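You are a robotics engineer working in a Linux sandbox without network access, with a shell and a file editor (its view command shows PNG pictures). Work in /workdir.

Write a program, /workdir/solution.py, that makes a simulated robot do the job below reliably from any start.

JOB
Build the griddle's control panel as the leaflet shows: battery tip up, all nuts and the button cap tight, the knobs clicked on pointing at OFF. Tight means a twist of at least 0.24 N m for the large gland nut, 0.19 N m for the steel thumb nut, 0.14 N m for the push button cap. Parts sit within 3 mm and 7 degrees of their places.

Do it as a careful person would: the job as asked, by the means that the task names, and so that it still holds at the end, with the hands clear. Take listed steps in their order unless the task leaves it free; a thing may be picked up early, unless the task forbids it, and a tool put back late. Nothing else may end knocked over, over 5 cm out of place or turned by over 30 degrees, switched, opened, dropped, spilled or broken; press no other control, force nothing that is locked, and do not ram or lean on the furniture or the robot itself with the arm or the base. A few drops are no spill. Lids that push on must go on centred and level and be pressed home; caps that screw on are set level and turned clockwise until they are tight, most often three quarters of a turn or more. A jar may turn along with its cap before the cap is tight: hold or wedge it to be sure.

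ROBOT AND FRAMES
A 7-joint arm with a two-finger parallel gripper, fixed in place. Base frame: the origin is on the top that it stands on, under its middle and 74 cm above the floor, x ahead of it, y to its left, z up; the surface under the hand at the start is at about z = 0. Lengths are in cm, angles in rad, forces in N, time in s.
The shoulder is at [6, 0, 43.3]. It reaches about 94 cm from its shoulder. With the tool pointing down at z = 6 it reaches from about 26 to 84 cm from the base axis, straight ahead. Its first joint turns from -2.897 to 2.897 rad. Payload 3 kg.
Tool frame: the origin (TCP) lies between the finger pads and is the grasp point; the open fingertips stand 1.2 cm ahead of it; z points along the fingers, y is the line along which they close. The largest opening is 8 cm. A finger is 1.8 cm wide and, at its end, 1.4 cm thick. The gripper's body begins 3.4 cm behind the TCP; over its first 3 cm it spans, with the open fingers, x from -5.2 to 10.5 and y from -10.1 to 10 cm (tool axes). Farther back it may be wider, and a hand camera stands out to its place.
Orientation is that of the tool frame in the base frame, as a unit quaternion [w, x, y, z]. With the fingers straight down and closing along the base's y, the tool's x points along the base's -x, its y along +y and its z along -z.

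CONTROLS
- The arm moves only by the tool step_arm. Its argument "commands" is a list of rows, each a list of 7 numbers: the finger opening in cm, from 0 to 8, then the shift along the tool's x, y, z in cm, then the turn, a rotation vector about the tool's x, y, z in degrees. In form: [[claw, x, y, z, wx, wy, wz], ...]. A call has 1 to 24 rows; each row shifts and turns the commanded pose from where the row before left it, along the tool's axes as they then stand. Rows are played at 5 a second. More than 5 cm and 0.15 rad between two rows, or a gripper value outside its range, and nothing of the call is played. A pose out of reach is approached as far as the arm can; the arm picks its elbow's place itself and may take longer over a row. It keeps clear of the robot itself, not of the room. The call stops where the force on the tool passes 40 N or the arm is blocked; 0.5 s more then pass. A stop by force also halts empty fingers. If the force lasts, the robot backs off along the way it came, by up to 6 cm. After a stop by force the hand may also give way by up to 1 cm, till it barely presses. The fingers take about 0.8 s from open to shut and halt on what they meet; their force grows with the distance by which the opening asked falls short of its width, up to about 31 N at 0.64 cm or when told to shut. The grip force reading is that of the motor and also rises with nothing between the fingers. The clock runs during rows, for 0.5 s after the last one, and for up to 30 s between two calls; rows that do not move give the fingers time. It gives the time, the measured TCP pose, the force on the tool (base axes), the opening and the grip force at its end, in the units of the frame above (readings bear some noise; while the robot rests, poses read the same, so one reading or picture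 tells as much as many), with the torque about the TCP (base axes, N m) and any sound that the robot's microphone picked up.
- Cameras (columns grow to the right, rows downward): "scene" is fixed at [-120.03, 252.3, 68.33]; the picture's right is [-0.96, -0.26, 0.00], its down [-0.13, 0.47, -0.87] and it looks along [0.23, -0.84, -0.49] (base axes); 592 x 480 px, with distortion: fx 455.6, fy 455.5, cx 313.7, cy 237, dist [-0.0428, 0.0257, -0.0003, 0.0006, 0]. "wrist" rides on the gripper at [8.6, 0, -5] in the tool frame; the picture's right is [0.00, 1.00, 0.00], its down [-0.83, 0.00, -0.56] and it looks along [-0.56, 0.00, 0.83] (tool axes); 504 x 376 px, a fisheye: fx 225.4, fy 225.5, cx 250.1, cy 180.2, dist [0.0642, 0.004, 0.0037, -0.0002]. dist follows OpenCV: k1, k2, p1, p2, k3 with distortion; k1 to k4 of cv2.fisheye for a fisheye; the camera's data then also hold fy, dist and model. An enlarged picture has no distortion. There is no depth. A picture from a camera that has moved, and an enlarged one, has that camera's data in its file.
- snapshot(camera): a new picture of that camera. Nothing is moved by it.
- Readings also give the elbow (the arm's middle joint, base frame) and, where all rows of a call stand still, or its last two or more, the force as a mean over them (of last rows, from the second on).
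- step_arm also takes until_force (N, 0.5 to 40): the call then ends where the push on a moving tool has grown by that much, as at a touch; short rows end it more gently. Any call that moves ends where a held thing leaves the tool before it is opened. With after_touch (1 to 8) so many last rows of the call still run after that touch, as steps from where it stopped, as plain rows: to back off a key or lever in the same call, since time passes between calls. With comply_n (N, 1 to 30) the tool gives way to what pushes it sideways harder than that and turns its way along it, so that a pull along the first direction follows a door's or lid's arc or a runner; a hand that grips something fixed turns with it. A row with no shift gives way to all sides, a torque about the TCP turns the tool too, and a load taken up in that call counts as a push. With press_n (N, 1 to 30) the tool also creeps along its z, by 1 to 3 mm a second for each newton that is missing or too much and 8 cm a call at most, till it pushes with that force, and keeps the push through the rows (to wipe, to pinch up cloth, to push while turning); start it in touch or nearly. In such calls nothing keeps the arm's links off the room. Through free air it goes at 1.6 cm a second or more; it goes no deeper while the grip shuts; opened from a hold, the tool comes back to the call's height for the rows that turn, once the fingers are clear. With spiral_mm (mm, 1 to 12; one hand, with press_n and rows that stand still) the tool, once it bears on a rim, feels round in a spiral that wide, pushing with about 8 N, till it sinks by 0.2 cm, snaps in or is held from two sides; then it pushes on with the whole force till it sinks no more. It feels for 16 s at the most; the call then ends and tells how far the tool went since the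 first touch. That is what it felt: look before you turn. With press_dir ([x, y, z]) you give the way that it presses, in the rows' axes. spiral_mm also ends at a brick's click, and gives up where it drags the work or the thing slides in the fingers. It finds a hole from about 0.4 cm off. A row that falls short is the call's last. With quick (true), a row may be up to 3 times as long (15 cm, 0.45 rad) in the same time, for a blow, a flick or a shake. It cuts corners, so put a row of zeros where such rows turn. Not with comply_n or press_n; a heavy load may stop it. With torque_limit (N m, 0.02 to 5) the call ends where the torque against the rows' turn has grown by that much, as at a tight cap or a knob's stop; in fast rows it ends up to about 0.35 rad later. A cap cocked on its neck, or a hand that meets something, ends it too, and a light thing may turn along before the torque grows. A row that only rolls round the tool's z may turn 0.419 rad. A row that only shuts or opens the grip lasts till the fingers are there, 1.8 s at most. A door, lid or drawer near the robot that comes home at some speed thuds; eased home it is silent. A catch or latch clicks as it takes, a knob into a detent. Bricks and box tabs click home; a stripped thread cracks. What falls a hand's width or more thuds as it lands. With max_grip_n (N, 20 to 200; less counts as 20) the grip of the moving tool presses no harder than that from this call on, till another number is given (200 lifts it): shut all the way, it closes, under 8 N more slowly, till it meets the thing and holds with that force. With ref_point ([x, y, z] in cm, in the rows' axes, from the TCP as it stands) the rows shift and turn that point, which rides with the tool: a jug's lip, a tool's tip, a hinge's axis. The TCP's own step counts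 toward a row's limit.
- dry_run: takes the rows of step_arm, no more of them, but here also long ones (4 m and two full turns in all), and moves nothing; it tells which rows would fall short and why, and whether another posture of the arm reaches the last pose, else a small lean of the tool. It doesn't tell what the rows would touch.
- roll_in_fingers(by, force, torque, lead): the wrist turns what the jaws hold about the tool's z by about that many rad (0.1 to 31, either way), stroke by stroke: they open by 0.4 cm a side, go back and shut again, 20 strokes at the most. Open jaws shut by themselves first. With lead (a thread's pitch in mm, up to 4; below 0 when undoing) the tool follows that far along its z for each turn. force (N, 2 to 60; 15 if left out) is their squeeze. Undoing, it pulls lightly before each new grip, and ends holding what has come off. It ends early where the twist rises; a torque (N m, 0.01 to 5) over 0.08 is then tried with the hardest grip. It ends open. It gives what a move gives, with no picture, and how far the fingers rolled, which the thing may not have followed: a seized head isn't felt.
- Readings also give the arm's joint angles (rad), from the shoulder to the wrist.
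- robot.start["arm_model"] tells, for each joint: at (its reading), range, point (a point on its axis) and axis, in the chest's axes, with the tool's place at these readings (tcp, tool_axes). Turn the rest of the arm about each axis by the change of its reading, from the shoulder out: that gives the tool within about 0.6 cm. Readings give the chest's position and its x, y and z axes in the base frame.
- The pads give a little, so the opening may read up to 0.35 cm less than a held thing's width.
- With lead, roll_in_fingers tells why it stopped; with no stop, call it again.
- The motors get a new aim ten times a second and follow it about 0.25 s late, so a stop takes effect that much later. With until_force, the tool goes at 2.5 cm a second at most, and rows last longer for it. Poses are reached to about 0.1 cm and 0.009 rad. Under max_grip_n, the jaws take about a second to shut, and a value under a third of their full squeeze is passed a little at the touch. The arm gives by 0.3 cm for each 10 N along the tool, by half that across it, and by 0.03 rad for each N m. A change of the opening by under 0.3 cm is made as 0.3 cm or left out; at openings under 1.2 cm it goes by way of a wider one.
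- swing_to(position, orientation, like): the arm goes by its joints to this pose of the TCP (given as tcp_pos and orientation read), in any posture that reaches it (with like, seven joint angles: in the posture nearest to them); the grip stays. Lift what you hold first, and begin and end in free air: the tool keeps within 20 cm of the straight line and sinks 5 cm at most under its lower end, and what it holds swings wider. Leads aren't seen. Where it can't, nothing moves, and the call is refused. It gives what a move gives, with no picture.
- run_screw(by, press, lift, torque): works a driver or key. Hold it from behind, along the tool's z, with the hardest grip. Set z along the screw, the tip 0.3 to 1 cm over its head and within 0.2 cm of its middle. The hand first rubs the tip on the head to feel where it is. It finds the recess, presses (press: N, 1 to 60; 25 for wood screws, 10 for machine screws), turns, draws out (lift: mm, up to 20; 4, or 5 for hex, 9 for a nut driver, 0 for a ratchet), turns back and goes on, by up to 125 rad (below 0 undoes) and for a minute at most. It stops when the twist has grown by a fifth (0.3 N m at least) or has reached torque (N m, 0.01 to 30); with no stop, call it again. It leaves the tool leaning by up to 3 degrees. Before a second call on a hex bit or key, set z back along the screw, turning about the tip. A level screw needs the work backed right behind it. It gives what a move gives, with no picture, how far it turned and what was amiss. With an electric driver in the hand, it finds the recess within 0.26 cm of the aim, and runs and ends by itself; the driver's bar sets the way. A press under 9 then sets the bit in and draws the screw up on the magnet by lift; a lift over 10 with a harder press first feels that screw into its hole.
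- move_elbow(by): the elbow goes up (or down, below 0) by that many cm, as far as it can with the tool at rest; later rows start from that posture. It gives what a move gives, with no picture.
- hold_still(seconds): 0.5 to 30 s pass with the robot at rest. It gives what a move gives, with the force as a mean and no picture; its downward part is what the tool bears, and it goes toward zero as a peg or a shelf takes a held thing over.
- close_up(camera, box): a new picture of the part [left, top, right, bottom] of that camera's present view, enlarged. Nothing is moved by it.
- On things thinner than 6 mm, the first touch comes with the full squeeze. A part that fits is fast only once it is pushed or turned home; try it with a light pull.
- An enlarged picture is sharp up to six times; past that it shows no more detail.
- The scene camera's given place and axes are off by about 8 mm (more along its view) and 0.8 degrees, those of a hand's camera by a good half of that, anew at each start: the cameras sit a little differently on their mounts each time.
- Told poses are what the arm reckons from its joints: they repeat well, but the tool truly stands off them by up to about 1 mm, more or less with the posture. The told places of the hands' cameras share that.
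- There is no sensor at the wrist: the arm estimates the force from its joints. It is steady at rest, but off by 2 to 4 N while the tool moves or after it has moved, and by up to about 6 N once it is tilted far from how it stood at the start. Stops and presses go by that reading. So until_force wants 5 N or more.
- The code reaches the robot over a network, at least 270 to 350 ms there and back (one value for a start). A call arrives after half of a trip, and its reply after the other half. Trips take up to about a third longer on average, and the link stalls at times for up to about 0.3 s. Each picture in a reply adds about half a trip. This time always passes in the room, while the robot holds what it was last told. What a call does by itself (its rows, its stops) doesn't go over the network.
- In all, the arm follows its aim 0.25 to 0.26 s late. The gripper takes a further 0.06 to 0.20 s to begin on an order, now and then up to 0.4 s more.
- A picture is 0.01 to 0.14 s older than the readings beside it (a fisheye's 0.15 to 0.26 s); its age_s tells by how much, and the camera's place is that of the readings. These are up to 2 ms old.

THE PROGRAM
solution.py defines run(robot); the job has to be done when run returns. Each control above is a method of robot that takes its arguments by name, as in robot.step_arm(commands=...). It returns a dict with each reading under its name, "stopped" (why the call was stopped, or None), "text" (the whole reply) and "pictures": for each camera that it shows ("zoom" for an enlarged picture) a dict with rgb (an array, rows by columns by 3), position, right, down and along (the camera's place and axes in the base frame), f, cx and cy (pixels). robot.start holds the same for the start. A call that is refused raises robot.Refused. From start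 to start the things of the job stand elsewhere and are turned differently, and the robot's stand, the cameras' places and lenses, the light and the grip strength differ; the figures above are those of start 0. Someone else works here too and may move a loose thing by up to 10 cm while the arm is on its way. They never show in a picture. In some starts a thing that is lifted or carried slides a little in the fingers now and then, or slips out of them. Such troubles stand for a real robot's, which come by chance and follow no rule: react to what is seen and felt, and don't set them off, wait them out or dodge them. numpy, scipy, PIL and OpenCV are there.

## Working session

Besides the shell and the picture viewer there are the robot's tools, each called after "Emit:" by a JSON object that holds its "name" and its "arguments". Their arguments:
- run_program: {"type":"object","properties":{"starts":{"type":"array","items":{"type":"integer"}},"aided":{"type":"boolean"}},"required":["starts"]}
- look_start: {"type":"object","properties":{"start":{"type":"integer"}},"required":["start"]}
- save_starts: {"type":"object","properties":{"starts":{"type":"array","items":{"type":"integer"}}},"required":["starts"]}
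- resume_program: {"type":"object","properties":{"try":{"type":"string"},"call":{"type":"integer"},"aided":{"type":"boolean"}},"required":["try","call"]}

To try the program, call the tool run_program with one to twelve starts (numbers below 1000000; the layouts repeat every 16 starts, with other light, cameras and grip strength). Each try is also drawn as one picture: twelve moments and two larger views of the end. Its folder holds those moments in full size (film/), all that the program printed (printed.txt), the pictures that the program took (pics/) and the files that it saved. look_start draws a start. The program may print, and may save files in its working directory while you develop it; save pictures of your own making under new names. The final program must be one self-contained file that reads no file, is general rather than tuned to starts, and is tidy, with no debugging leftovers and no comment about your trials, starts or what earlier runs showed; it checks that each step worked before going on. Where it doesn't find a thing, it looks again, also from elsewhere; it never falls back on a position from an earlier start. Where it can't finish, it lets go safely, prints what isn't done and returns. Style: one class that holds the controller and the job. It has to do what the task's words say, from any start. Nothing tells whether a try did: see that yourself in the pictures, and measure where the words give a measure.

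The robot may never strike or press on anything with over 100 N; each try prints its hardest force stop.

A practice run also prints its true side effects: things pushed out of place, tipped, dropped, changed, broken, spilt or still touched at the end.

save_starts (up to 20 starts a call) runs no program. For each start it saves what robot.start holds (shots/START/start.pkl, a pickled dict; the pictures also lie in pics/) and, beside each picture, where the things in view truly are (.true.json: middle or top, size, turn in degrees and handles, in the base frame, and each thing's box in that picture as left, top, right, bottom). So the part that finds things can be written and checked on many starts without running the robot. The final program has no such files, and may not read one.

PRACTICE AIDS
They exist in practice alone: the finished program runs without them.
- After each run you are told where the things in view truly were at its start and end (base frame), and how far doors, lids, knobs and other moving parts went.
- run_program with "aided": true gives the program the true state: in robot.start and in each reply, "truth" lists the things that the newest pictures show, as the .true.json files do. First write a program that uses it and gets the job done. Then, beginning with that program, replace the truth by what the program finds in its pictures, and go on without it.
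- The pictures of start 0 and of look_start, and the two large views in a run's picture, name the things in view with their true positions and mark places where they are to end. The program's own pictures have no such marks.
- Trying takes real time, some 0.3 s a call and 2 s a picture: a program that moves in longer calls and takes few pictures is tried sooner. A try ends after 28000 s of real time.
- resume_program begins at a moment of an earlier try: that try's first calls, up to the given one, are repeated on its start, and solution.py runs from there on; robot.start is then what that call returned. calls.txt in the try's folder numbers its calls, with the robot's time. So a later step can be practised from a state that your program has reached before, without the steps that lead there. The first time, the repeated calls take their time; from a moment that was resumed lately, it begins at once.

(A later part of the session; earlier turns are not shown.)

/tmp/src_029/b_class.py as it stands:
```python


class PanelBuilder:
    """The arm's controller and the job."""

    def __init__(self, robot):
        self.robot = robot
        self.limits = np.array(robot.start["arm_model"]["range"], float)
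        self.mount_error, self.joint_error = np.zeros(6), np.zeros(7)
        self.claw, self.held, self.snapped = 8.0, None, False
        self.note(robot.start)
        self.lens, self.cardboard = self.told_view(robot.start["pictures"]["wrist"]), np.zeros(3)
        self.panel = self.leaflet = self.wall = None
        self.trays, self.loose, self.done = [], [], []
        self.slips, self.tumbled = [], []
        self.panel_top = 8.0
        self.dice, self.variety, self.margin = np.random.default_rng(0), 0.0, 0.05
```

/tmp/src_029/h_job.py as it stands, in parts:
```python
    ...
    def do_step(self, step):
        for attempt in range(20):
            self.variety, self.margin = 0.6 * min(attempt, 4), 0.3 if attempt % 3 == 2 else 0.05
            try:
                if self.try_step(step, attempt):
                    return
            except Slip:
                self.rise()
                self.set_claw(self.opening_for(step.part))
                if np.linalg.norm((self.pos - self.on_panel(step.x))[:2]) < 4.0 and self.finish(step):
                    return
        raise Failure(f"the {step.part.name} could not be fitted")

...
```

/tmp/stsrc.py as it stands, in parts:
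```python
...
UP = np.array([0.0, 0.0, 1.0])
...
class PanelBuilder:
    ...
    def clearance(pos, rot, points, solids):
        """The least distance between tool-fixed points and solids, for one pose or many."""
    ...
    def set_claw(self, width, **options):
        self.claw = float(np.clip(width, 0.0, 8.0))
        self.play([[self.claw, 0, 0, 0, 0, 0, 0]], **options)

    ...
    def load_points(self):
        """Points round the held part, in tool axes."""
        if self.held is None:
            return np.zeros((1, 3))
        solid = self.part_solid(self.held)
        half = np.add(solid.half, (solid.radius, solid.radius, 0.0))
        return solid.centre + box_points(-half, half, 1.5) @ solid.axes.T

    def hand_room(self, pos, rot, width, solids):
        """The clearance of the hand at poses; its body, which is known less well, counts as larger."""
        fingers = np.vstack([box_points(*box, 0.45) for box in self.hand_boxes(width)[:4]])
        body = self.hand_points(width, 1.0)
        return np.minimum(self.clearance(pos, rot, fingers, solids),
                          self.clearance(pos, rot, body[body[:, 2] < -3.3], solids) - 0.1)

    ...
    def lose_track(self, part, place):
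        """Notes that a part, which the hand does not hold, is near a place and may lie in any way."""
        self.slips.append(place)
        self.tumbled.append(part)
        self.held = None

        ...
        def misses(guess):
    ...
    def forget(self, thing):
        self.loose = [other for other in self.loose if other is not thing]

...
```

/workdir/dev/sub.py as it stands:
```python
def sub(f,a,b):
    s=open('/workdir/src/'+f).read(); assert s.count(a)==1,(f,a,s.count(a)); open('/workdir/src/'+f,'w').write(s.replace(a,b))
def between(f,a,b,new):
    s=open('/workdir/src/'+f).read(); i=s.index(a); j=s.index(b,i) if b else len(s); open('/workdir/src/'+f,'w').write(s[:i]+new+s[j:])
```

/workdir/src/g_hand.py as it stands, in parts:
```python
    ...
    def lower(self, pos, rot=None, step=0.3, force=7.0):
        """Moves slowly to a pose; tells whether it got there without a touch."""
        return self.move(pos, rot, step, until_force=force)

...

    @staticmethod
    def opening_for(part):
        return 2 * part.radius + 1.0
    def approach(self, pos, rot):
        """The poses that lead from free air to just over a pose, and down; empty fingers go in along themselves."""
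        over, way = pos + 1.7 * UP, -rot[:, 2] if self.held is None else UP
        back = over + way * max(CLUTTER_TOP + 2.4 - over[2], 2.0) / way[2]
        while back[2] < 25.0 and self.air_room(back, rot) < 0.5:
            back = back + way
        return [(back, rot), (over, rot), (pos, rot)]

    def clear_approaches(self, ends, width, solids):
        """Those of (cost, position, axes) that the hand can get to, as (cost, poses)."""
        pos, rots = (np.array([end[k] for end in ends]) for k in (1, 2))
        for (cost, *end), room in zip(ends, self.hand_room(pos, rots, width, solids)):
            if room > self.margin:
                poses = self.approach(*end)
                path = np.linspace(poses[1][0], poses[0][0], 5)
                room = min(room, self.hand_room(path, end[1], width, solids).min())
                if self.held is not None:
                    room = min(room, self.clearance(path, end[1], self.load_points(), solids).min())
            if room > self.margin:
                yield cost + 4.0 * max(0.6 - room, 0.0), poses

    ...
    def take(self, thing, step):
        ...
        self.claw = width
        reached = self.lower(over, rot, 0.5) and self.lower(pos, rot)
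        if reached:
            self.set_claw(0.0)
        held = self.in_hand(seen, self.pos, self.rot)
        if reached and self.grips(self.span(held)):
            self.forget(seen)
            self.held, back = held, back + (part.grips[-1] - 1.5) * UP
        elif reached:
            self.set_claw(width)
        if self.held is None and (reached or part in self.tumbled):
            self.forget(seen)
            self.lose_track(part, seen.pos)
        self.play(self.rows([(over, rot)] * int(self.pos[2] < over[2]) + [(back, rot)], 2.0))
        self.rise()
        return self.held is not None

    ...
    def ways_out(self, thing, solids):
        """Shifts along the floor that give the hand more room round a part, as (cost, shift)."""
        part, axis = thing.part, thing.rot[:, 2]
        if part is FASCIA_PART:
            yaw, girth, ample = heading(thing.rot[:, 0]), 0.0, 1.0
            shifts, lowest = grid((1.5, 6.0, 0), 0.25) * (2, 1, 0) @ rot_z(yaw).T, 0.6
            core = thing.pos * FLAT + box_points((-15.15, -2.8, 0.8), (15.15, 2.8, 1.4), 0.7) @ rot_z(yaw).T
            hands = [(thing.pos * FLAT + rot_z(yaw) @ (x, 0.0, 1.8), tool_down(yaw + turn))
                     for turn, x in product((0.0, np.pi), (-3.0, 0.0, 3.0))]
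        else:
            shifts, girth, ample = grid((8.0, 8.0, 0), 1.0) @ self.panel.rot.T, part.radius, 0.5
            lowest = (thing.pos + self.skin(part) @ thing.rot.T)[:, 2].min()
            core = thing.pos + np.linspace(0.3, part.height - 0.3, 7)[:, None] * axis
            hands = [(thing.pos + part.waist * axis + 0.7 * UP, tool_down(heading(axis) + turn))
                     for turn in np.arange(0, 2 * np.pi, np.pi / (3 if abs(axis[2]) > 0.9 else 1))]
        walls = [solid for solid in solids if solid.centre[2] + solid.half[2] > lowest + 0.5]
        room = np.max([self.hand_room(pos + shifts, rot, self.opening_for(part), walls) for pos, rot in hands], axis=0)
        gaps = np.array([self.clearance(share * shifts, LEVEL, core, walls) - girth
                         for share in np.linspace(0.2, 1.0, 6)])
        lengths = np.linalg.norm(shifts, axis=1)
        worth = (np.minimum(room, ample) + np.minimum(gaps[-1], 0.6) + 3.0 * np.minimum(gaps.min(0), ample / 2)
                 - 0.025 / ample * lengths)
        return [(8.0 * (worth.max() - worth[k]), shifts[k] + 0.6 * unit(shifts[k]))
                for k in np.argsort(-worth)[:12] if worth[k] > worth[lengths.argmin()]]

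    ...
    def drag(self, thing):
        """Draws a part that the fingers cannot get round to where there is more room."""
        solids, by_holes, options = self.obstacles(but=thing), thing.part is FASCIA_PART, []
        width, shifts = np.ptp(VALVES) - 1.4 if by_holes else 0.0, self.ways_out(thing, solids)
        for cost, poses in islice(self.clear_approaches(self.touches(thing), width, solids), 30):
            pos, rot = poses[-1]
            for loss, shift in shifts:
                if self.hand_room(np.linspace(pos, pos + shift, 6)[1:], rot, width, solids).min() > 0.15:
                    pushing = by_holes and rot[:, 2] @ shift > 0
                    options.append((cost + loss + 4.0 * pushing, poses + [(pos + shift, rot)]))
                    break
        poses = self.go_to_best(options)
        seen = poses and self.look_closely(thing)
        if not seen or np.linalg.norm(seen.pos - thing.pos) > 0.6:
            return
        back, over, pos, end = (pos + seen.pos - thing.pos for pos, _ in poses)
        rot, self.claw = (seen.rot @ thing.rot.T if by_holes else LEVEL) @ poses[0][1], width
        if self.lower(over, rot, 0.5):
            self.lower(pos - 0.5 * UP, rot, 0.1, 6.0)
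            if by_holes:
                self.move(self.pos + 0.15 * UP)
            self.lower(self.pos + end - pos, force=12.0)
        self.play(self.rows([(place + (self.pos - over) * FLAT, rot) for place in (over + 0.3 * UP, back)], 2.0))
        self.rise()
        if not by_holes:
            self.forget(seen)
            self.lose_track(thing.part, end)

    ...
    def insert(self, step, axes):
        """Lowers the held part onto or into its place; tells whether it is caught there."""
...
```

```bash
cd /workdir; python - <<'E'
import sys; sys.path.insert(0,'dev')
from sub import *
between('g_hand.py','    def clear_approaches(','    @staticmethod\n    def upright_holds','''    def missed_at(self, pos, rot):
        """Whether the hand has lately had no luck at much the same pose."""
        return any(np.linalg.norm(pos - place) < 0.8 and np.linalg.norm(rot - axes) < 0.25
                   for place, axes in self.misses[-6:])

    def clear_approaches(self, ends, width, solids):
        """Those of (cost, position, axes) that the hand can get to, as (cost, poses)."""
        pos, rots = (np.array([end[k] for end in ends]) for k in (1, 2))
        for (cost, *end), room in zip(ends, self.hand_room(pos, rots, width, solids)):
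            if room < 0.05 or self.missed_at(*end):
                continue
            poses = self.approach(*end)
            path = np.linspace(poses[1][0], poses[0][0], 5)
            room = min(room, self.hand_room(path, end[1], width, solids).min())
            if self.held is not None:
                room = min(room, self.clearance(path, end[1], self.load_points(), solids).min())
            if room > 0.05:
                yield cost + 4.0 * max(0.6 - room, 0.0), poses

''')
sub('g_hand.py','''        elif reached:
            self.set_claw(width)
        if self.held is None and (reached or part in self.tumbled):
            self.forget(seen)
            self.lose_track(part, seen.pos)
''','''        else:
            self.misses.append((pos, rot))
            self.set_claw(width)
            if reached or part in self.tumbled:
                self.forget(seen)
                self.lose_track(part, seen.pos)
''')
sub('g_hand.py','''                 - 0.025 / ample * lengths)
''','''                 - 0.025 / ample * lengths + 0.015 * self.variety * shifts @ self.dice.normal(size=3))
''')
sub('g_hand.py','''        if self.lower(over, rot, 0.5):
            self.lower(pos - 0.5 * UP, rot, 0.1, 6.0)
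''','''        self.misses.append((pos, rot))
        if self.lower(over, rot, 0.5):
            self.lower(pos - 0.5 * UP, rot, 0.1, 6.0)
''')
sub('b_class.py','''        self.slips, self.tumbled = [], []
''','''        self.slips, self.tumbled, self.misses = [], [], []
''')
sub('b_class.py','self.dice, self.variety, self.margin = np.random.default_rng(0), 0.0, 0.05','self.dice, self.variety = np.random.default_rng(0), 0.0')
sub('h_job.py','self.variety, self.margin = 0.6 * min(attempt, 4), 0.3 if attempt % 3 == 2 else 0.05','self.variety = 0.6 * min(attempt, 4)')
E
grep -n "margin\b" src/*.py | grep self.margin; cat src/f_search.py; cat dev/harness.py | head -90
```

```text
    # ------------------------------------------------------------------ looking for a fallen part

    @staticmethod
    def attitudes(part, step):
        """Axes for the ways in which a part may lie, with tilts a step apart."""
        lever = part.height / 2 + 0.3 * part.radius
        return [rot_z(yaw) @ rot_y(tilt) for tilt in np.arange(0.0, 3.15, step)
                for yaw in np.linspace(0, 2 * np.pi, int((9 * lever + 5 / step) * np.sin(tilt)) + 2)[1:]]

    @staticmethod
    def reduced(view, factor):
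        rgb = cv2.resize(view.rgb, None, fx=1 / factor, fy=1 / factor, interpolation=cv2.INTER_AREA)
        return view._replace(rgb=rgb, log=np.log(rgb + 12.0), focal=view.focal / factor,
                             centre=(view.centre + 0.5) / factor - 0.5, fields={})

    def has_hues(self, view, part, places, axes):
        """At which places the picture has the colours of a part that lies with these axes."""
        ring = axes @ rot_z(np.arange(7) * 0.9)
        return np.all([self.shows(view, hue, places[:, None] + ring @ (hue.radius, 0.0, hue.height))
                       for hue in part.hues], axis=0)

    def merit(self, views, shape, seen):
        """How much of the pictures a sighting explains."""
        return (seen.score - 0.2) * sum(len(self.trace(view, shape, *seen[:2], 3.0)[0]) for view in views)

    def match(self, view, part, rest, offsets, step):
        """For each tilt of a part its best sighting round a point that it rests on; the best first."""
        found, best = [], {}
        for axes in self.attitudes(part, step):
            rise = part.height / 2 * abs(axes[2, 2]) + part.radius * np.hypot(*axes[:2, 2])
            foot = rest + rise * (view.pos - rest) / (view.pos - rest)[2] - axes[:, 2] * part.height / 2
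            end_on = part in SLENDER and abs(axes[:, 2] @ unit(view.pos - rest)) > 0.97
            likely = offsets[self.has_hues(view, part, foot + offsets, axes) | end_on]
            if len(likely):
                marks = self.scores([view], part.shape, foot, axes, likely, 1.0, 3.0, False)
                found.append(Sighting(foot + likely[marks.argmax()], axes, marks.max()))
        for seen in sorted(found, key=lambda seen: -seen.score):
            if seen.score > 0.15:
                best.setdefault(seen.rot[2, 2].round(2), seen)
        return list(best.values())

    @staticmethod
    def skin(part):
        """Points on the surface of a round part, in its own frame."""
        corners = np.array([(r, 0.0, z) for r, z in part.shape.turned[0][2]])
        line = [np.linspace(a, b, int(np.linalg.norm(b - a) / 0.4) + 1, endpoint=False)
                for a, b in zip(corners, np.roll(corners, 1, axis=0))]
        line = np.vstack(line + [(0.4, 0.0, part.height)])
        return np.vstack([line @ turn for turn in rot_z(np.arange(16) * np.pi / 8)])

    def unrest(self, part, places, axes, solids, slack=0.12):
        """How much speaks against a part's lying at places: it would float, or be sunk into something."""
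        return 0.4 * np.maximum(np.abs(self.clearance(places, axes, self.skin(part), solids)) - slack, 0.0)

    def settled(self, views, part, poses, solids, slack=0.12):
        """Fits of a resting part that begin at poses, the best first."""
        found = [self.fit(views, part.shape, *pose[:2], TUMBLED) for pose in poses]
        found = [Sighting(pos, rot, score - self.unrest(part, pos, rot, solids, slack))
                 for pos, rot, score in found]
        return sorted(found, key=lambda seen: -self.merit(views, part.shape, seen))

    def lie_of(self, views, part, middle):
        """How a part lies with its middle near a point, from enlarged pictures; None if unseen."""
        pixel, solids = np.linalg.norm(views[0].pos - middle) / views[0].focal[0], self.obstacles()
        grain = min(0.03 * part.radius + 0.015 * part.height, 0.09)
        coarse, finer, fine = ([self.reduced(view, max(size / pixel, 1.0)) for view in views]
                               for size in (grain, 0.04, 0.025))
        offsets, found = grid(FLAT * (0.8 + 0.3 * part.height), 1.7 * grain), []
        for view in coarse:
            sight = unit(view.pos - middle)
            depths = np.arange(-3.0 - part.height / 2, 3.0, 0.12)[:, None] * sight
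            for pos, rot, _ in self.match(view, part, middle - part.radius * sight, offsets, np.pi / 8):
                marks = (self.scores(coarse, part.shape, pos, rot, depths, 1.0, 3.0)
                         - self.unrest(part, pos + depths, rot, solids))
                found.append((pos + depths[marks.argmax()], rot))
        found = self.settled(finer, part, self.settled(coarse, part, found, solids)[:6], solids)
        for pos, rot, _ in found[:1] * (part in SLENDER):
            for way in rot @ turned_by(grid((0.15, 0.15, 0), 0.15)):
                found.append((pos + (rot[:, 2] - way[:, 2]) * part.height / 2, way))
        found = self.settled(fine, part, self.settled(finer, part, found, solids)[:4], solids)
        return next((seen for seen in found
                     if any(self.has_hues(view, part, seen.pos[None], seen.rot)[0] for view in coarse)), None)

    def examine(self, part, middle):
        """Looks closely at a point from two sides; notes the part if it is there, and tells whether it is."""
        views, screens = [], self.screens()
        sides = 8.0 * rot_z(heading(SHOULDER - middle) + np.array([0.0, 1.0, -1.0, 2.0, -2.0, 3.0]))[:, :, 0]
        for aside in (np.zeros(3), *sides):
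            if (len(views) < 2 and not self.is_hidden(middle + 17.0 * UP + aside, middle, screens, 0.8)
                    and self.go_look(middle, 17.0, aside)):
                views.append(self.zoom(middle, 2.0 + 0.5 * max(part.height, 4.0)))
        seen = self.lie_of(views, part, middle) if views else None
        if seen is None or seen.score < (0.35 if part is KNOB_PART else 0.45):
            return False
        pos, rot, _ = seen
        if part is BUSH_PART and rot[2, 2] < 0:
            pos, rot = pos + part.height * rot[:, 2], rot @ rot_y(np.pi)
        if self.stands(Loose(part, pos, rot)):
            pos, rot = pos + part.height / 2 * (rot[:, 2] - UP), LEVEL
            pos = self.on_floor(pos) if abs(pos[2] - self.on_floor(pos)[2]) < 0.3 else pos
        self.loose.append(self.as_loose(views[0], part, Sighting(pos, rot, seen.score)))
        return True

    def novelties(self, view, part):
        """A picture without the edges of the known things, and rays to where it is busiest then."""
        known = [(self.assembly(), self.panel), *((TRAY, tray) for tray in self.trays),
                 (HOLDERS, self.trays[0]), *((thing.part.shape, thing) for thing in self.loose)]
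        field = self.edge_field(view.log, 1.0)
        for shape, thing in known:
            pixels = self.project(view, self.trace(view, shape, thing.pos, thing.rot, 2.0)[0])
            for pixel in np.clip(pixels, -99, 9999).round().astype(int).tolist():
                cv2.circle(field, pixel, 3, (0.0, 0.0), -1)
        size = max(0.8 * part.radius, 0.2 * part.height) * view.focal[0] / view.pos[2]
        busy = cv2.GaussianBlur((field ** 2).sum(-1), (0, 0), size)
        peaks = np.argwhere((busy == cv2.dilate(busy, np.ones((int(2 * size),) * 2))) & (busy > 0.01))
        peaks = peaks[np.argsort(-busy[tuple(peaks.T)]), ::-1]
        rays = unit(np.c_[(peaks - view.centre) / view.focal, np.ones(len(peaks))] @ view.axes.T)
        return view._replace(fields={1.0: field}), rays

    def suspects(self, view, part):
        """The points where a picture shows something like a part that is not known, the likeliest first."""
        view, rays = self.novelties(view, part)
        floors, screens, solids = self.floors(), [*STAND, *self.leaflet_solids(0.0)], self.obstacles()
        offsets = grid(FLAT * (1.0 + max(part.radius, 0.35 * part.height)), 1.5 * view.pos[2] / view.focal[0])
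        found, middles = [], []
        for ray in rays:
            line = view.pos + np.arange(20.0, 80.0, 0.1)[:, None] * ray
            rest = line[np.argmax(np.any([distance_to(solid, line) < 0 for solid in floors], axis=0))]
            x, y, _ = (rest - self.panel.pos) @ self.panel.rot
            if (len(found) < 20 and abs(x) < TABLE_ENDS and y > TABLE_FRONT
                    and self.in_sight(view, rest[None])[0] and not self.is_hidden(view.pos, rest, screens)):
                poses = self.match(view, part, rest, offsets, np.pi / 4)
                found += self.settled([view], part, poses, solids, 0.4)[:1]
        for seen in sorted(found, key=lambda seen: -self.merit([view], part.shape, seen)):
            centre = seen.pos + seen.rot[:, 2] * part.height / 2
            if seen.score > 0.2 and all(np.linalg.norm(centre - other) > 2.0 for other in middles):
                middles.append(centre)
        return middles

    def check_spot(self, place, part, aside):
        """Looks at a place from above; tells whether it found a missing part that stands or lies round it."""
        place = place * FLAT
        if not self.go_look(place, 36.0, aside):
            return False
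        view = self.zoom(place, 19.0)
        upright = [seen.pos + part.height / 2 * UP for seen in self.spot(view, part, place, 20.0)
                   if self.is_vacant(seen.pos, part)]
        return (any(self.examine(part, middle) for middle in upright[:2])
                or any(self.examine(part, middle) for middle in self.suspects(view, part)[:3]))

    def find(self, part):
        """Looks for the loose parts of a kind, from other sides and all over the table if need be."""
        index = int(part in TRAY_PARTS[1])
        first = self.slips[-1:] + [thing.pos for thing in self.loose if thing.part is part is FASCIA_PART]
        first += [self.trays[index].pos] * (part is not FASCIA_PART)
        places = [self.panel.pos + self.panel.rot @ (x, y, 0.0)
                  for x, y in product((-44.0, -22.0, 0.0, 22.0, 44.0), (10.0, -14.0))]
        places.sort(key=lambda place: np.linalg.norm(place - (first + [self.panel.pos])[0]))
        if part is FASCIA_PART:
            any(self.check_fascia(place) for place in first + places)
        else:
            for aside in VIEWPOINTS:
                if aside is VIEWPOINTS[0] or any(self.missing(other) > 0 for other in TRAY_PARTS[index]
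                                                 if other not in self.tumbled):
                    self.check_tray(index, aside)
            looks = [(first[0], aside) for aside in VIEWPOINTS[:3]]
            for place, aside in looks + [(place, VIEWPOINTS[0]) for place in first[1:] + places]:
                while self.missing(part) > 0 and self.check_spot(place, part, aside):
                    pass
        self.slips = []
        known = [thing for thing in self.loose if thing.part is part]
        if not known:
            raise Failure(f"no {part.name} was found")
        return sorted(known, key=lambda thing: np.linalg.norm(thing.pos - self.panel.pos))


import pickle, base64, time as _time, zlib
np.set_printoptions(precision=2, suppress=True, linewidth=220)
PARTS = {p.name: p for p in (*TRAY_PARTS[0], *TRAY_PARTS[1], FASCIA_PART)}
SHAPE_NAMES = {id(v): k for k, v in list(globals().items()) if isinstance(v, Shape)}

class NoRobot:
    n = 0
    def log(s, *a): print(*a)

class Spy:
    def __init__(s, robot, n=0):
        s.r, s.start, s.Refused, s.n = robot, robot.start, robot.Refused, n
        s.f = open('log.txt', 'w'); s.truth = []; s.pics = []; s.t = 0
    def log(s, *a): print(*a, file=s.f, flush=True)
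    def __getattr__(s, name):
        def call(**k):
            d = ' '.join('%s=%s' % (a[:5], b if not isinstance(b, float) else round(b, 2)) for a, b in k.items() if a not in ('commands', 'press_dir', 'like', 'orientation', 'camera', 'position', 'box'))
            if 'commands' in k:
                c = np.array(k['commands']); m = c[:, 1:].sum(0); d += ' %dr c%.1f [%.2f %.2f %.2f %.0fd]' % (len(c), c[-1, 0], *m[:3], m[5])
            try: o = getattr(s.r, name)(**k)
            except s.Refused as e:
                s.log('   REFUSED', name, d, str(e)[:120]); raise
            s.n += 1; s.t = o.get('time', s.t); s.last = o
            if name == 'swing_to' and not o['stopped']: s.log('  #%d swing %.1f %.1f %.1f' % (s.n, *o['tcp_pos']), np.round(o['joint angles'], 1).tolist(), o.get('heard') or '')
            elif name not in ('snapshot', 'close_up', 'dry_run'):
                extra = {a: str(b)[:150] for a, b in o.items() if a not in KNOWN and not a.startswith('joints allow') and not a.startswith('stopped in') and a not in ('mean force', 'stops so far')}
                s.log('  #%d t%.0f %s %s > %.2f %.2f %.2f F %.0f %.0f %.1f Tz %.2f w%.2f' % (s.n, s.t, name[:4], d.strip(), *o['tcp_pos'], *o['contact_force'], o['wrist_torque'][2], o['width']), ('STOP ' + str(o['stopped'])[8:60]) if o['stopped'] else '', extra or '')
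            elif name == 'dry_run' and o.get('would fall short'): s.log('  #%d short' % s.n, str(o['would fall short'])[:150])
            if 'truth' in o and o.get('pictures'): s.truth = o['truth']
            return o
        return call
KNOWN = {'stopped', 'text', 'time', 'tcp_pos', 'orientation', 'contact_force', 'wrist_torque', 'width', 'grasp_force', 'joint angles', 'elbow', 'chest position', 'chest axes', 'pictures', 'truth'}

class Dev(PanelBuilder):
    depth = 0
    def log(s, *a): s.robot.log(*a)
    def view_from(s, picture):
        v = super().view_from(picture); v.fields['n'] = s.robot.n
        if s.robot.n and not isinstance(s.robot, NoRobot):
            p = dict(picture); p['rgb'] = cv2.imencode('.png', p['rgb'])[1]
            pickle.dump(dict(pic=p, pos=s.pos, rot=s.rot, width=s.width, state=s.state(), truth=s.robot.truth), open('v%03d.pkl' % s.robot.n, 'wb'))
        return v
    def state(s):
        d = {k: v for k, v in s.__dict__.items() if k not in ('robot', 'reply', 'lens', 'depth', 'fits', 'dice') and not callable(v)}
        def enc(x):
            if isinstance(x, Loose): return ('L', x.part.name, x.pos, x.rot) if x.part is PARTS[x.part.name] else ('F', x.part.name, x.pos, x.rot, x.part.radius, x.part.height)
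            if isinstance(x, Step): return ('S', STEPS.index(x) if x in STEPS else [(t.part.name, t.x) for t in STEPS].index((x.part.name, x.x)))
            if isinstance(x, Part): return ('P', x.name)
            if isinstance(x, Sighting): return ('G', *x)
            if isinstance(x, Solid): return ('W', *x)
            if isinstance(x, list): return [enc(y) for y in x]
            return x
        d = {k: enc(v) for k, v in d.items()}
        d['lens'] = tuple(s.lens._replace(rgb=None, log=None, fields={}))
        return d
    def restore(s, d):
        def dec(x):
            if isinstance(x, tuple) and x and isinstance(x[0], str):
                if x[0] == 'F': return Loose(PARTS[x[1]]._replace(radius=x[4], height=x[5]), *x[2:4])
                return PARTS[x[1]] if x[0] == 'P' else Loose(PARTS[x[1]], *x[2:]) if x[0] == 'L' else STEPS[x[1]] if x[0] == 'S' else Solid(*x[1:]) if x[0] == 'W' else Sighting(*x[1:])
            if isinstance(x, list): return [dec(y) for y in x]
            return x
        s.slips, s.dice, s.variety, s.panel_top, s.snapped = [], np.random.default_rng(0), 0.0, 8.0, False
        s.margin, s.tumbled, s.joint_error = 0.05, [], np.zeros(7)
        s.__dict__.update({k: dec(v) for k, v in d.items()})
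        s.lens = View(*d['lens'])._replace(rgb=np.zeros((376, 504, 3), np.float32))
    def checkpoint(s, tag=''):
        pickle.dump(s.state(), open('c%03d.pkl' % s.robot.n, 'wb')); s.log('CHECKPOINT', s.robot.n, tag)
    def show(s, kind, view, shape, pos, seen):
        name = SHAPE_NAMES.get(id(shape), 'station')
        if not hasattr(s, 'fits'): s.fits = []
        s.fits.append((view.fields.get('n'), name, tuple(shape), seen.pos, seen.rot, seen.score, s.mount_error.copy()))
        s.log('     %s %s v%s s%.2f %.2f %.2f %.2f d %.2f %.2f %.2f' % (kind, name, view.fields.get('n'), seen.score, *seen.pos, *(seen.pos - pos)), 'yaw %.1f tilt %.1f' % (np.degrees(heading(seen.rot[:, 0])), np.degrees(np.arccos(np.clip(seen.rot[2, 2], -1, 1)))))
    def locate(s, view, shape, pos, rot, *a, **k):
        s.depth += 1; seen = super().locate(view, shape, pos, rot, *a, **k); s.depth -= 1
        if not s.depth: s.show('locate', view, shape, pos, seen)
        return seen
    def fit(s, views, shape, pos, rot, *a, **k):
        seen = super().fit(views, shape, pos, rot, *a, **k)
        if not s.depth: s.show('fit', views[0], shape, pos, seen)
        return seen
    def hunt(s, views, shape, middle, *a, **k):
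        s.depth += 1; seen = super().hunt(views, shape, middle, *a, **k); s.depth -= 1
        s.show('hunt', views[0], shape, middle, seen); return seen
    def spot(s, view, part, *a, **k):
        s.depth += 1; found = super().spot(view, part, *a, **k); s.depth -= 1
        for seen in found: s.show('spot', view, part.shape, seen.pos, seen)
        return found
    def lie_of(s, views, part, middle):
```

```bash
cd /workdir; cat src/f_look.py
```

```text
    # ------------------------------------------------------------------ looking

    def snapshot(self):
        return self.view_from(self.robot.snapshot(camera="wrist")["pictures"]["wrist"])

    def zoom(self, point, half):
        """An enlarged picture of what lies within half of a point."""
        view = self.view_at(self.pos, self.rot)
        sides = point + half * np.vstack([-view.axes.T[:2], view.axes.T[:2]])
        left, top, right, bottom = self.project(view, sides)
        size = np.array(view.rgb.shape[1::-1])
        low = np.clip((left[0], top[1]), 0, size - 40)
        high = np.clip((right[0] + 1, bottom[1] + 1), low + 40, size)
        reply = self.robot.close_up(camera="wrist", box=[int(v) for v in (*low, *high)])
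        return self.view_from(reply["pictures"]["zoom"])

    def go_look(self, point, distance, aside=(0.0, 0.0, 0.0)):
        """Brings the camera over a point, or to one side of that; tells whether it got there."""
        options, screens = [], self.screens()
        for yaw in heading(point - SHOULDER) + np.arange(12) * np.pi / 6:
            for lean in (-0.4, -0.2, 0.0, 0.2):
                rot = tool_down(yaw, lean)
                ray, farther = rot @ (-np.sin(0.4), 0.0, np.cos(0.4)), np.arange(5.0)
                eyes = point + aside - (distance + farther[:, None]) * ray
                places = eyes - self.view_at(np.zeros(3), rot).pos
                for k in np.flatnonzero(self.air_room(places, rot) > 1.0)[:1]:
                    cost = 2 * abs(lean + 0.4) + 0.3 * farther[k] + 3 * self.is_hidden(eyes[k], point, screens)
                    options.append((cost, [(places[k], rot)]))
        return self.go_to_best(options) is not None

    def look_round(self, turn=0.0):
        """Pictures of the whole table from high up."""
        if self.panel is None:
            self.move(self.pos * FLAT + 45.0 * UP)
        views, bearings = [], np.array([0.95, 0.15, -0.65, -1.45]) + turn
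        for bearing in bearings[::1 if self.pos[1] > 0 else -1]:
            pos = SHOULDER * FLAT + rot_z(bearing) @ (40.0, 0.0, 46.0)
            if self.go_to_best([(0.0, [(pos, tool_down(bearing, -0.35))])]):
                views.append(self.snapshot())
        return views

    def hunt_beside(self, views, shape, x, y):
        """Finds a thing that lies roughly in line with the manifold, on one side of it."""
        yaws = heading(self.panel.rot[:, 0]) + np.radians(np.arange(-48, 49, 4))
        return self.hunt(views, shape, self.panel.pos + self.panel.rot @ (x, y, 0.0), 22, yaws)

    def survey(self, views):
        """Finds the manifold, the leaflet, the trays and the fascia; tells whether all of them show."""
        yaws = np.radians(np.arange(0, 360, 4))
        self.panel = self.hunt(views, MANIFOLD, np.array([40.0, 0.0, 0.0]), 60, yaws)
        self.leaflet = self.hunt_beside(views, LEAFLET, 0.0, 22.0)
        self.wall = block(self.panel, (-200, 40, -50), (200, 90, 200))
        self.trays = [self.hunt_beside(views, TRAY, x, 5.0) for x in (-30.0, 30.0)]
        fascia = self.hunt_beside(views, FASCIA, 0.0, 15.0)
        self.loose = [Loose(FASCIA_PART, fascia.pos, fascia.rot)]
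        return self.panel.score > 0.38 and min(s.score for s in (self.leaflet, fascia, *self.trays)) > 0.5

    def check_panel(self):
        """Looks at the manifold from above and follows it if it has been moved."""
        middle = self.on_panel(0.0, 4.0)
        if not self.go_look(middle, 30.0):
            return False
        view = self.zoom(middle, 19.0)
        seen = self.locate(view, self.assembly(), *self.panel[:2], (2.5, 2.5, 0), (2, 2, 0, 0, 0, 0.1))
        if seen.score < 0.4:
            yaws = heading(self.panel.rot[:, 0]) + np.radians(np.arange(-60, 61, 3))
            seen = self.hunt([view, self.snapshot()], self.assembly(), self.panel.pos, 15, yaws)
        if seen.score > 0.33:
            self.panel = seen
        return seen.score > 0.33

    def sight_valve(self, valve):
        """The ray from the camera to the mouth of a valve, in the camera's axes; None if unseen."""
        view, best = self.zoom(valve + 4.0 * UP, 4.5), Sighting(valve, LEVEL, 0.0)
        for depth in (0.0, 0.5, -0.5, 1.0, -1.0, 1.5, -1.5):
            if best.score < 0.62:
                seen = self.locate(view, VALVE, valve + depth * unit(valve - view.pos), LEVEL,
                                   (2.0, 2.0, 0), (0.5, 0.5, 0.5, 0, 0, 0))
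                best = max(best, seen, key=lambda sighting: sighting.score)
        return (best.pos + VALVE_TOP * UP - view.pos) @ view.axes if best.score > 0.45 else None

    def calibrate(self):
        """Finds the errors of the camera's mount and the joints' zeros, from looks at a valve."""
        spreads = np.repeat((0.45, 0.008, 0.005), (3, 3, 5))
        guess, looks, miss = np.r_[np.zeros(11), self.on_panel(VALVES[0])[:2]], [], np.inf
        bearing = heading(self.panel.pos - SHOULDER)

        def misses(guess):
            self.mount_error, self.joint_error = guess[:6], np.r_[0.0, guess[6:11], 0.0]
            found = [guess[:11] / spreads]
            for readings, ray in looks:
                view = self.view_at(*self.corrected(*readings)[1:])
                due = (np.r_[guess[11:], VALVE_TOP] - view.pos) @ view.axes
                found += [np.cross(unit(ray), due) / 0.03, [(due - ray) @ unit(ray) / 0.1]]
            return np.concatenate(found)

        for k in range(16):
            valve = np.r_[guess[11:], 0.0]
            rot = tool_down(bearing + 0.4 * k, (-0.45, 0.0, 0.35)[k % 3])
            pos = valve + 4.0 * UP + rot @ (0, (0, 4, 0, 0, -4)[k % 5], -(9, 9, 20, 14)[k % 4])
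            if self.air_room(pos, rot) < 0.5 or not self.go_to_best([(0.0, [(pos, rot)])]):
                continue
            ray = self.sight_valve(valve)
            if ray is not None:
                looks.append((self.readings, ray))
                guess = least_squares(misses, guess, loss="soft_l1", x_scale="jac").x
                miss = np.median(np.abs(misses(guess)[11:]))
                self.note(self.reply)
        return len(looks) >= 6 and miss < 1.0

    def shows(self, view, tint, points):
        """Whether a picture has a tint at most of the points along the last but one axis."""
        if "tints" not in view.fields:
            red, green, blue = np.moveaxis(cv2.GaussianBlur(view.log, (0, 0), 0.7) - self.cardboard, 2, 0)
            view.fields["tints"] = np.dstack([green - np.median(green), red - green, blue - green])
        values = self.sample(view.fields["tints"], self.project(view, points))
        value = np.median(values[..., tint.channel], axis=-1)
        return (tint.low < value) & (value < tint.high)

    def has_tints(self, view, part, places):
        """At which places the picture has the colours of an upright part."""
        near_side = rot_z(heading(view.pos - places.mean(0)) + np.linspace(-1, 1, 5))
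        return np.all([self.shows(view, tint, places[:, None] + near_side @ (tint.radius, 0.0, tint.height))
                       for tint in part.tints], axis=0)

    def spot(self, view, part, middle, reach):
        """The places round a point where a picture shows an upright part."""
        eye = view.pos
        offsets = grid((3.0, 3.0, 0), 1.7 * np.linalg.norm(eye - middle) / view.focal[0])
        marks, places = [np.zeros(1)], [np.zeros((1, 3))]
        for cell in middle * FLAT + 0.3 * UP + grid((reach + 2.9, reach + 2.9, 0), 6.0):
            likely = offsets[self.in_sight(view, cell + offsets) & self.has_tints(view, part, cell + offsets)]
            if len(likely):
                marks.append(self.scores([view], part.shape, cell, LEVEL, likely, 1.0, masked=False))
                places.append(cell + likely)
        marks, places, found = np.concatenate(marks), np.vstack(places), []
        screens = self.screens()
        for _ in range(8):
            if marks.max() < 0.6 * part.least_score:
                break
            place = places[marks.argmax()]
            marks[np.linalg.norm(places - place, axis=1) < 1.3] = 0.0
            seen = self.locate(view, part.shape, self.on_floor(place), LEVEL, (0.4, 0.4, 0), STANDING)
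            if (seen.score > part.least_score and self.has_tints(view, part, seen.pos[None])[0]
                    and not self.is_hidden(eye, seen.pos + part.height * UP, screens)):
                found.append(seen)
        return sorted(found, key=lambda sighting: -sighting.score)

    def missing(self, part):
        """How many of a part are neither fitted, held nor known to lie somewhere."""
        known = [thing for thing in (*self.done, *self.loose, self.held) if thing and thing.part is part]
        return sum(step.part is part for step in STEPS) - len(known)

    def is_vacant(self, place, part):
        """Whether a part could stand at a place, for all that is known of the others."""
        return all(distance_to(self.part_solid(thing), place + 0.5 * UP) > part.radius - 0.5
                   for thing in self.loose)

    def take_stock(self, view, middle, parts):
        """Brings the places of the loose parts up to date with a picture."""
        eye = view.pos
        for thing in list(self.loose):
            if (thing.part not in (FASCIA_PART, *self.tumbled)
                    and self.in_sight(view, thing.pos + grid((2, 2, 0), 2.0)).all()
                    and not self.is_hidden(eye, thing.pos + thing.part.height * UP, self.screens())):
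                self.forget(thing)
                seen = self.locate(view, thing.part.shape, thing.pos, thing.rot, (0.4, 0.4, 0), STANDING)
                if seen.score > thing.part.least_score:
                    self.loose.append(self.as_loose(view, thing.part, seen))
        for part in parts:
            wanted = self.missing(part) > 0 and part not in self.tumbled
            for seen in self.spot(view, part, middle, 20.0) if wanted else ():
                if self.missing(part) > 0 and self.is_vacant(seen.pos, part):
                    self.loose.append(self.as_loose(view, part, seen))

    def as_loose(self, view, part, seen):
        """A sighting as a loose part; a knob's orange pointer is to lie along its -x."""
        if part is not KNOB_PART:
            return Loose(part, seen.pos, seen.rot)
        ways = seen.rot @ rot_z(np.radians(np.arange(0, 360, 3)))
        mark = grid((0.55, 0.15, 0), 0.1) + (-0.9, 0.0, 2.78)
        pixels = self.project(view, seen.pos + np.einsum("nij,mj->nmi", ways, mark))
        orange = (self.sample(view.log, pixels) @ (1, 0, -1)).mean(1)
        return Loose(part, seen.pos, self.pointer_near(view, seen.pos, ways[orange.argmax()], 9))

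    def pointer_near(self, view, pos, axes, degrees):
        """A knob's axes, turned by so many degrees at most to suit the edges of its pointer."""
        turns = np.arange(-degrees, degrees + 1)
        ways = axes @ rot_z(np.radians(turns))
        marks = np.array([self.score([view], POINTER, pos, way) for way in ways])
        return ways[np.argmax(marks - 0.006 * np.abs(turns))]

    def forget(self, thing):
        self.loose = [other for other in self.loose if other is not thing]

    def check_leaflet(self, views):
        """Brings the leaflet's place up to date with pictures, if they show it well."""
        seen = self.fit(views, LEAFLET, *self.leaflet[:2], (1, 1, 0, 0, 0, 0.05))
        if seen.score > 0.65:
            self.leaflet = seen

    def check_tray(self, index, aside):
        """Looks at a tray from above and notes what lies in and round it."""
        tray = self.trays[index]
        if not self.go_look(tray.pos, 36.0, aside):
            return
        view = self.zoom(tray.pos, 19.0)
        seen = self.locate(view, TRAY, tray.pos, tray.rot, (2.0, 2.0, 0), (2, 2, 0, 0, 0, 0.1))
        if seen.score < 0.6:
            yaws = heading(tray.rot[:, 0]) + np.radians(np.arange(-45, 46, 3))
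            seen = self.hunt([view, self.snapshot()], TRAY, tray.pos, 15, yaws)
        if seen.score > 0.5:
            self.trays[index] = tray = seen
            floor = tray.pos + 0.4 * UP + grid((9, 11, 0), 1.0) @ tray.rot.T
            self.cardboard = np.median(self.sample(view.log, self.project(view, floor)), axis=0)
        self.take_stock(view, tray.pos, TRAY_PARTS[index])

    def lie_of_fascia(self, view, flat):
        """How a fallen fascia lies, from a picture, a sighting as if it lay flat, and a second look."""
        views, found = [view], []
        if any(self.go_look(flat.pos, 30.0, side * flat.rot[:, 1]) for side in (-10.0, 10.0)):
            views.append(self.zoom(flat.pos, 19.0))
        sight = (view.pos - flat.pos) / (view.pos - flat.pos)[2]
        offsets = np.vstack([grid((1.0, 1.5, 0), 0.25) @ flat.rot.T + z * sight for z in np.arange(0, 8, 0.3)])
        for roll, pitch in product(np.arange(-4, 5) * 0.2, (-0.15, -0.05, 0.0, 0.05, 0.15)):
            rot = flat.rot @ turned_by((roll, pitch, 0.0))
            marks = self.scores(views, FASCIA, flat.pos, rot, offsets, 2.0)
            found.append(Sighting(flat.pos + offsets[marks.argmax()], rot, marks.max()))
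        found = [self.fit(views, FASCIA, *self.fit(views, FASCIA, pos, rot, TUMBLED)[:2], TUMBLED)
                 for pos, rot, _ in sorted(found, key=lambda seen: -seen.score)[:8]]
        pos, rot, score = max(found, key=lambda seen: seen.score)
        if rot[2, 2] > 0.995:
            pos, rot = pos + 0.7 * (rot[:, 2] - UP), rot_z(heading(rot[:, 0]))
        return Sighting(pos * (FLAT if pos[2] < 0.2 else 1.0), rot, score)

    def check_fascia(self, place):
        """Looks for the loose fascia round a place; tells whether it lies there with its face up."""
        if not self.go_look(place * FLAT, 32.0):
            return False
        view = self.zoom(place * FLAT, 20.0)
        self.check_leaflet([self.snapshot()])
        seen = self.hunt([view], FASCIA, place, 12, np.radians(np.arange(0, 360, 3)))
        word = np.array([IGNITER, -2.15, 1.4]) + grid((1.7, 0.35, 0), 0.1)
        ways = [seen.rot, seen.rot @ rot_z(np.pi)]
        red = [np.mean(self.sample(view.log, self.project(view, seen.pos + word @ way.T)) @ (1, 0, -1))
               for way in ways]
        seen = self.locate(view, FASCIA, seen.pos, ways[np.argmax(red)], (0.8, 0.3, 0), (1, 1, 0, 0, 0, 0.05))
        if FASCIA_PART in self.tumbled:
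            seen = self.lie_of_fascia(view, seen)
        found = seen.score > FASCIA_PART.least_score and np.ptp(red) > 0.1
        if found:
            self.loose = [thing for thing in self.loose if thing.part is not FASCIA_PART]
            self.loose.append(Loose(FASCIA_PART, seen.pos, seen.rot))
        return found
```

```bash
cd /workdir; sed -i 's/s.margin, s.tumbled, s.joint_error = 0.05, \[\], np.zeros(7)/s.misses, s.tumbled, s.joint_error = [], [], np.zeros(7)/' dev/harness.py; cat src/a_head.py src/a_shapes.py
```

```text
"""Builds the griddle's control panel with one arm and its wrist camera.

Lengths are in cm, angles in rad, forces in N and torques in N m. A pose is a pair of
position and rotation matrix in the base frame.
"""
from collections import namedtuple
from functools import lru_cache
from itertools import islice, product

import cv2
import numpy as np
from scipy.optimize import least_squares
from scipy.spatial.transform import Rotation

UP = np.array([0.0, 0.0, 1.0])
FLAT = np.array([1.0, 1.0, 0.0])
LEVEL = np.eye(3)

# The arm, with all joints at zero: shoulder, then the steps to elbow, wrist and TCP.
SHOULDER = np.array([6.0, 0.0, 43.3])
UPPER_ARM = np.array([8.25, 0.0, 31.6])
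FOREARM = np.array([-8.25, 0.0, 38.4])
WRIST_TO_TCP = np.array([-8.8, 0.0, 20.7])
FINGER_TIP = 1.2
SHUT = 0.4

# A solid is a box with rounded sides (a cylinder where it is all rounding), or only its wall.
Solid = namedtuple("Solid", "centre half radius axes wall", defaults=(0.0, LEVEL, np.inf))
STAND = (
    Solid((-5.0, 4.35, 8.35), (19.9, 17.7, 2.0)),
    Solid((0.0, 0.0, 3.0), (0.0, 0.0, 4.0), 13.0),
    Solid((6.0, 0.0, 30.0), (0.0, 0.0, 20.0), 10.2),
)
TABLE = Solid((0.0, 0.0, -50.0), (200.0, 200.0, 50.0))
TABLE_ENDS, TABLE_FRONT = 56.0, -28.0
CLUTTER_TOP = 8.8
CLUTTER = Solid((0.0, 0.0, 0.0), (200.0, 200.0, CLUTTER_TOP))


def rot_z(angle):
    c, s = np.cos(angle), np.sin(angle)
    o = np.zeros_like(c)
    return np.stack([c, -s, o, s, c, o, o, o, o + 1], -1).reshape(np.shape(angle) + (3, 3))


def rot_y(angle):
    c, s = np.cos(angle), np.sin(angle)
    o = np.zeros_like(c)
    return np.stack([c, o, s, o, o + 1, o, -s, o, c], -1).reshape(np.shape(angle) + (3, 3))


def tool_down(yaw, lean=0.0):
    """Tool axes with the fingers down, the camera looking towards yaw; lean lowers it."""
    return rot_z(yaw) @ rot_y(np.pi - lean)


def unit(v):
    return v / (np.linalg.norm(v, axis=-1, keepdims=True) + 1e-12)


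def wrap(angle):
    return (angle + np.pi) % (2 * np.pi) - np.pi


def box_points(low, high, step):
    """Points on the surface of a box."""
    axes = [np.linspace(a, b, int(np.ceil((b - a) / step)) + 1) for a, b in zip(low, high)]
    points = np.stack(np.meshgrid(*axes), -1).reshape(-1, 3)
    return points[np.any(np.isclose(points, low) | np.isclose(points, high), axis=1)]


def distance_to(solid, points):
    """Signed distance of points from a solid."""
    d = np.abs((points - solid.centre) @ solid.axes) - solid.half
    side = np.hypot(np.maximum(d[..., 0], 0), np.maximum(d[..., 1], 0)) - solid.radius
    side = side + np.minimum(np.maximum(d[..., 0], d[..., 1]), 0)
    side = np.maximum(side, -side - solid.wall)
    return (np.hypot(np.maximum(side, 0), np.maximum(d[..., 2], 0))
            + np.minimum(np.maximum(side, d[..., 2]), 0))


def grid(reach, step):
    """Offsets on a regular grid, within a reach along each axis."""
    axes = [np.arange(-int(r / step), int(r / step) + 1) * step for r in reach]
    return np.stack(np.meshgrid(*axes), -1).reshape(-1, 3)


def heading(vector):
    return np.arctan2(vector[1], vector[0])


def turned_by(rotation_vector):
    return Rotation.from_rotvec(rotation_vector).as_matrix()


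def cylinder(foot, radius, height, axes=LEVEL):
    return Solid(foot + axes[:, 2] * height / 2, (0.0, 0.0, height / 2), radius, axes)


def block(thing, low, high):
    """A box given by its corners in the frame of a thing."""
    low, high = np.array(low, float), np.array(high, float)
    return Solid(thing.pos + thing.rot @ (low + high) / 2, (high - low) / 2, 0.0, thing.rot)


# A shape is what the camera looks for: turned profiles at (x, y), and straight edges.
# A profile lists (radius, height) corners and runs round the material.
# What lies under its floor, or behind the profiles of its cover, does not show.
Shape = namedtuple("Shape", "turned edges floor cover", defaults=((), -np.inf, ()))


def lathe(*profile):
    return Shape(((0.0, 0.0, profile),))


def placed(shape, x, y=0.0, z=0.0):
    """The turned profiles of a shape, shifted."""
    return tuple((a + x, b + y, tuple((r, h + z) for r, h in profile))
                 for a, b, profile in shape.turned)


def lifted(edges, z):
    return tuple(tuple((x, y, h + z) for x, y, h in edge) for edge in edges)


def frame(x0, x1, y0, y1, z0, z1=None):
    """The edges of a rectangle that rises from z0 at y0 to z1 at y1."""
    z1 = z0 if z1 is None else z1
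    corners = ((x0, y0, z0), (x1, y0, z0), (x1, y1, z1), (x0, y1, z1))
    return tuple(zip(corners, corners[1:] + corners[:1]))


SPINDLE = lathe((0, 0), (0.77, 0), (0.77, 1.92), (0.7, 2.0), (0.5, 2.0), (0.5, 7.28), (0.39, 7.4),
                (0, 7.4))
BUSH = lathe((0.53, 0), (0.78, 0), (0.78, 1.56), (0.75, 1.6), (0.56, 1.6), (0.53, 1.56))
GLAND_NUT = lathe((1.36, 0), (1.69, 0), (1.69, 1.5), (1.66, 1.74), (1.6, 1.8), (0.6, 1.8),
                  (0.54, 1.74), (0.54, 1.5), (1.36, 1.5))
BATTERY = lathe((0, 0), (0.71, 0), (0.71, 3.6), (0.71, 4.8), (0.6, 4.9), (0.27, 4.9), (0.27, 5.05),
                (0, 5.05))
THUMB_NUT = lathe((0.38, 0), (0.67, 0), (0.72, 0.05), (0.72, 0.5), (1.135, 0.5), (1.185, 0.55),
                  (1.185, 1.45), (1.135, 1.5), (0.38, 1.5), (0.33, 1.45), (0.33, 0.05))
CAP = lathe((1.25, 0), (1.58, 0), (1.58, 1.5), (1.56, 1.8), (1.46, 1.9), (0.9, 1.9), (0.9, 2.3),
            (0.8, 2.4), (0, 2.4), (0, 1.5), (1.25, 1.5))
BEZEL = lathe((0.66, 0), (0.95, 0), (1.04, 0.09), (1.04, 0.6), (2.09, 0.6), (2.18, 0.69),
              (2.18, 1.42), (2.1, 1.5), (0.65, 1.5), (0.57, 1.42), (0.57, 0.09))
KNOB = lathe((0.55, 0), (1.8, 0), (1.8, 1.3), (1.76, 1.55), (1.67, 1.65), (0, 1.65), (0, 1.25),
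             (0.55, 1.25))
POINTER = Shape((), frame(-1.6, -0.2, -0.2, 0.2, 2.78))

VALVE = lathe((0, 1.2), (1.5, 1.2), (1.5, 1.75), (1.27, 1.8), (1.32, 3.6), (1.32, 4.48), (1.2, 4.6),
              (0.93, 4.6), (0.83, 4.5), (0.83, 1.8), (0, 1.8))
TUBE = lathe((0, 1.2), (1.5, 1.2), (1.5, 3.15), (1.2, 3.2), (1.2, 7.5), (1.1, 7.6), (0.86, 7.6),
             (0.76, 7.5), (0.76, 3.0), (0, 3.0))
POST = lathe((0, 1.2), (0.8, 1.2), (0.8, 6.35), (0.75, 6.4), (0.3, 6.4), (0.3, 7.85), (0.18, 8.0),
             (0, 8.0))
VALVE_TOP = 4.6

# Places along the manifold's x axis, which points away from the igniter.
IGNITER, VALVES, POSTS = -7.8, (0.0, 7.2), (-13.5, 13.5)
MANIFOLD = Shape(
    placed(TUBE, IGNITER) + placed(VALVE, VALVES[0]) + placed(VALVE, VALVES[1])
    + placed(POST, POSTS[0]) + placed(POST, POSTS[1]),
    frame(-15.7, 15.7, -5.4, 5.8, 1.2) + frame(-3.95, 13.1, 3.55, 5.25, 2.4))
FASCIA = Shape(
    tuple((x, 0.0, ((r, 1.4),)) for x, r in (
        (IGNITER, 1.28), (VALVES[0], 1.08), (VALVES[1], 1.08), (POSTS[0], 0.38), (POSTS[1], 0.38))),
    frame(-15.15, 15.15, -2.8, 2.8, 1.4))
TRAY = Shape((), frame(-10.9, 10.9, -13.4, 13.4, 1.4) + frame(-10.6, 10.6, -13.1, 13.1, 1.4))
HOLDERS = Shape(tuple((x, 8.5, ((0.82, 0.4), (1.2, 0.4), (1.2, 1.6), (0.82, 1.6))) for x in (-6.0, 0.0, 6.0)))
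LEAFLET = Shape((), frame(-21.0, 21.0, 0.0, 15.4, 0.8, 26.5))

View = namedtuple("View", "rgb log pos axes focal centre dist tool_pos tool_rot width fields")
Sighting = namedtuple("Sighting", "pos rot score")
FAINT_EDGE = 0.04
STANDING, TUMBLED = (0.5, 0.5, 0, 0, 0, 0), (0.5, 0.5, 0.5, 0.2, 0.2, 0.05)
```

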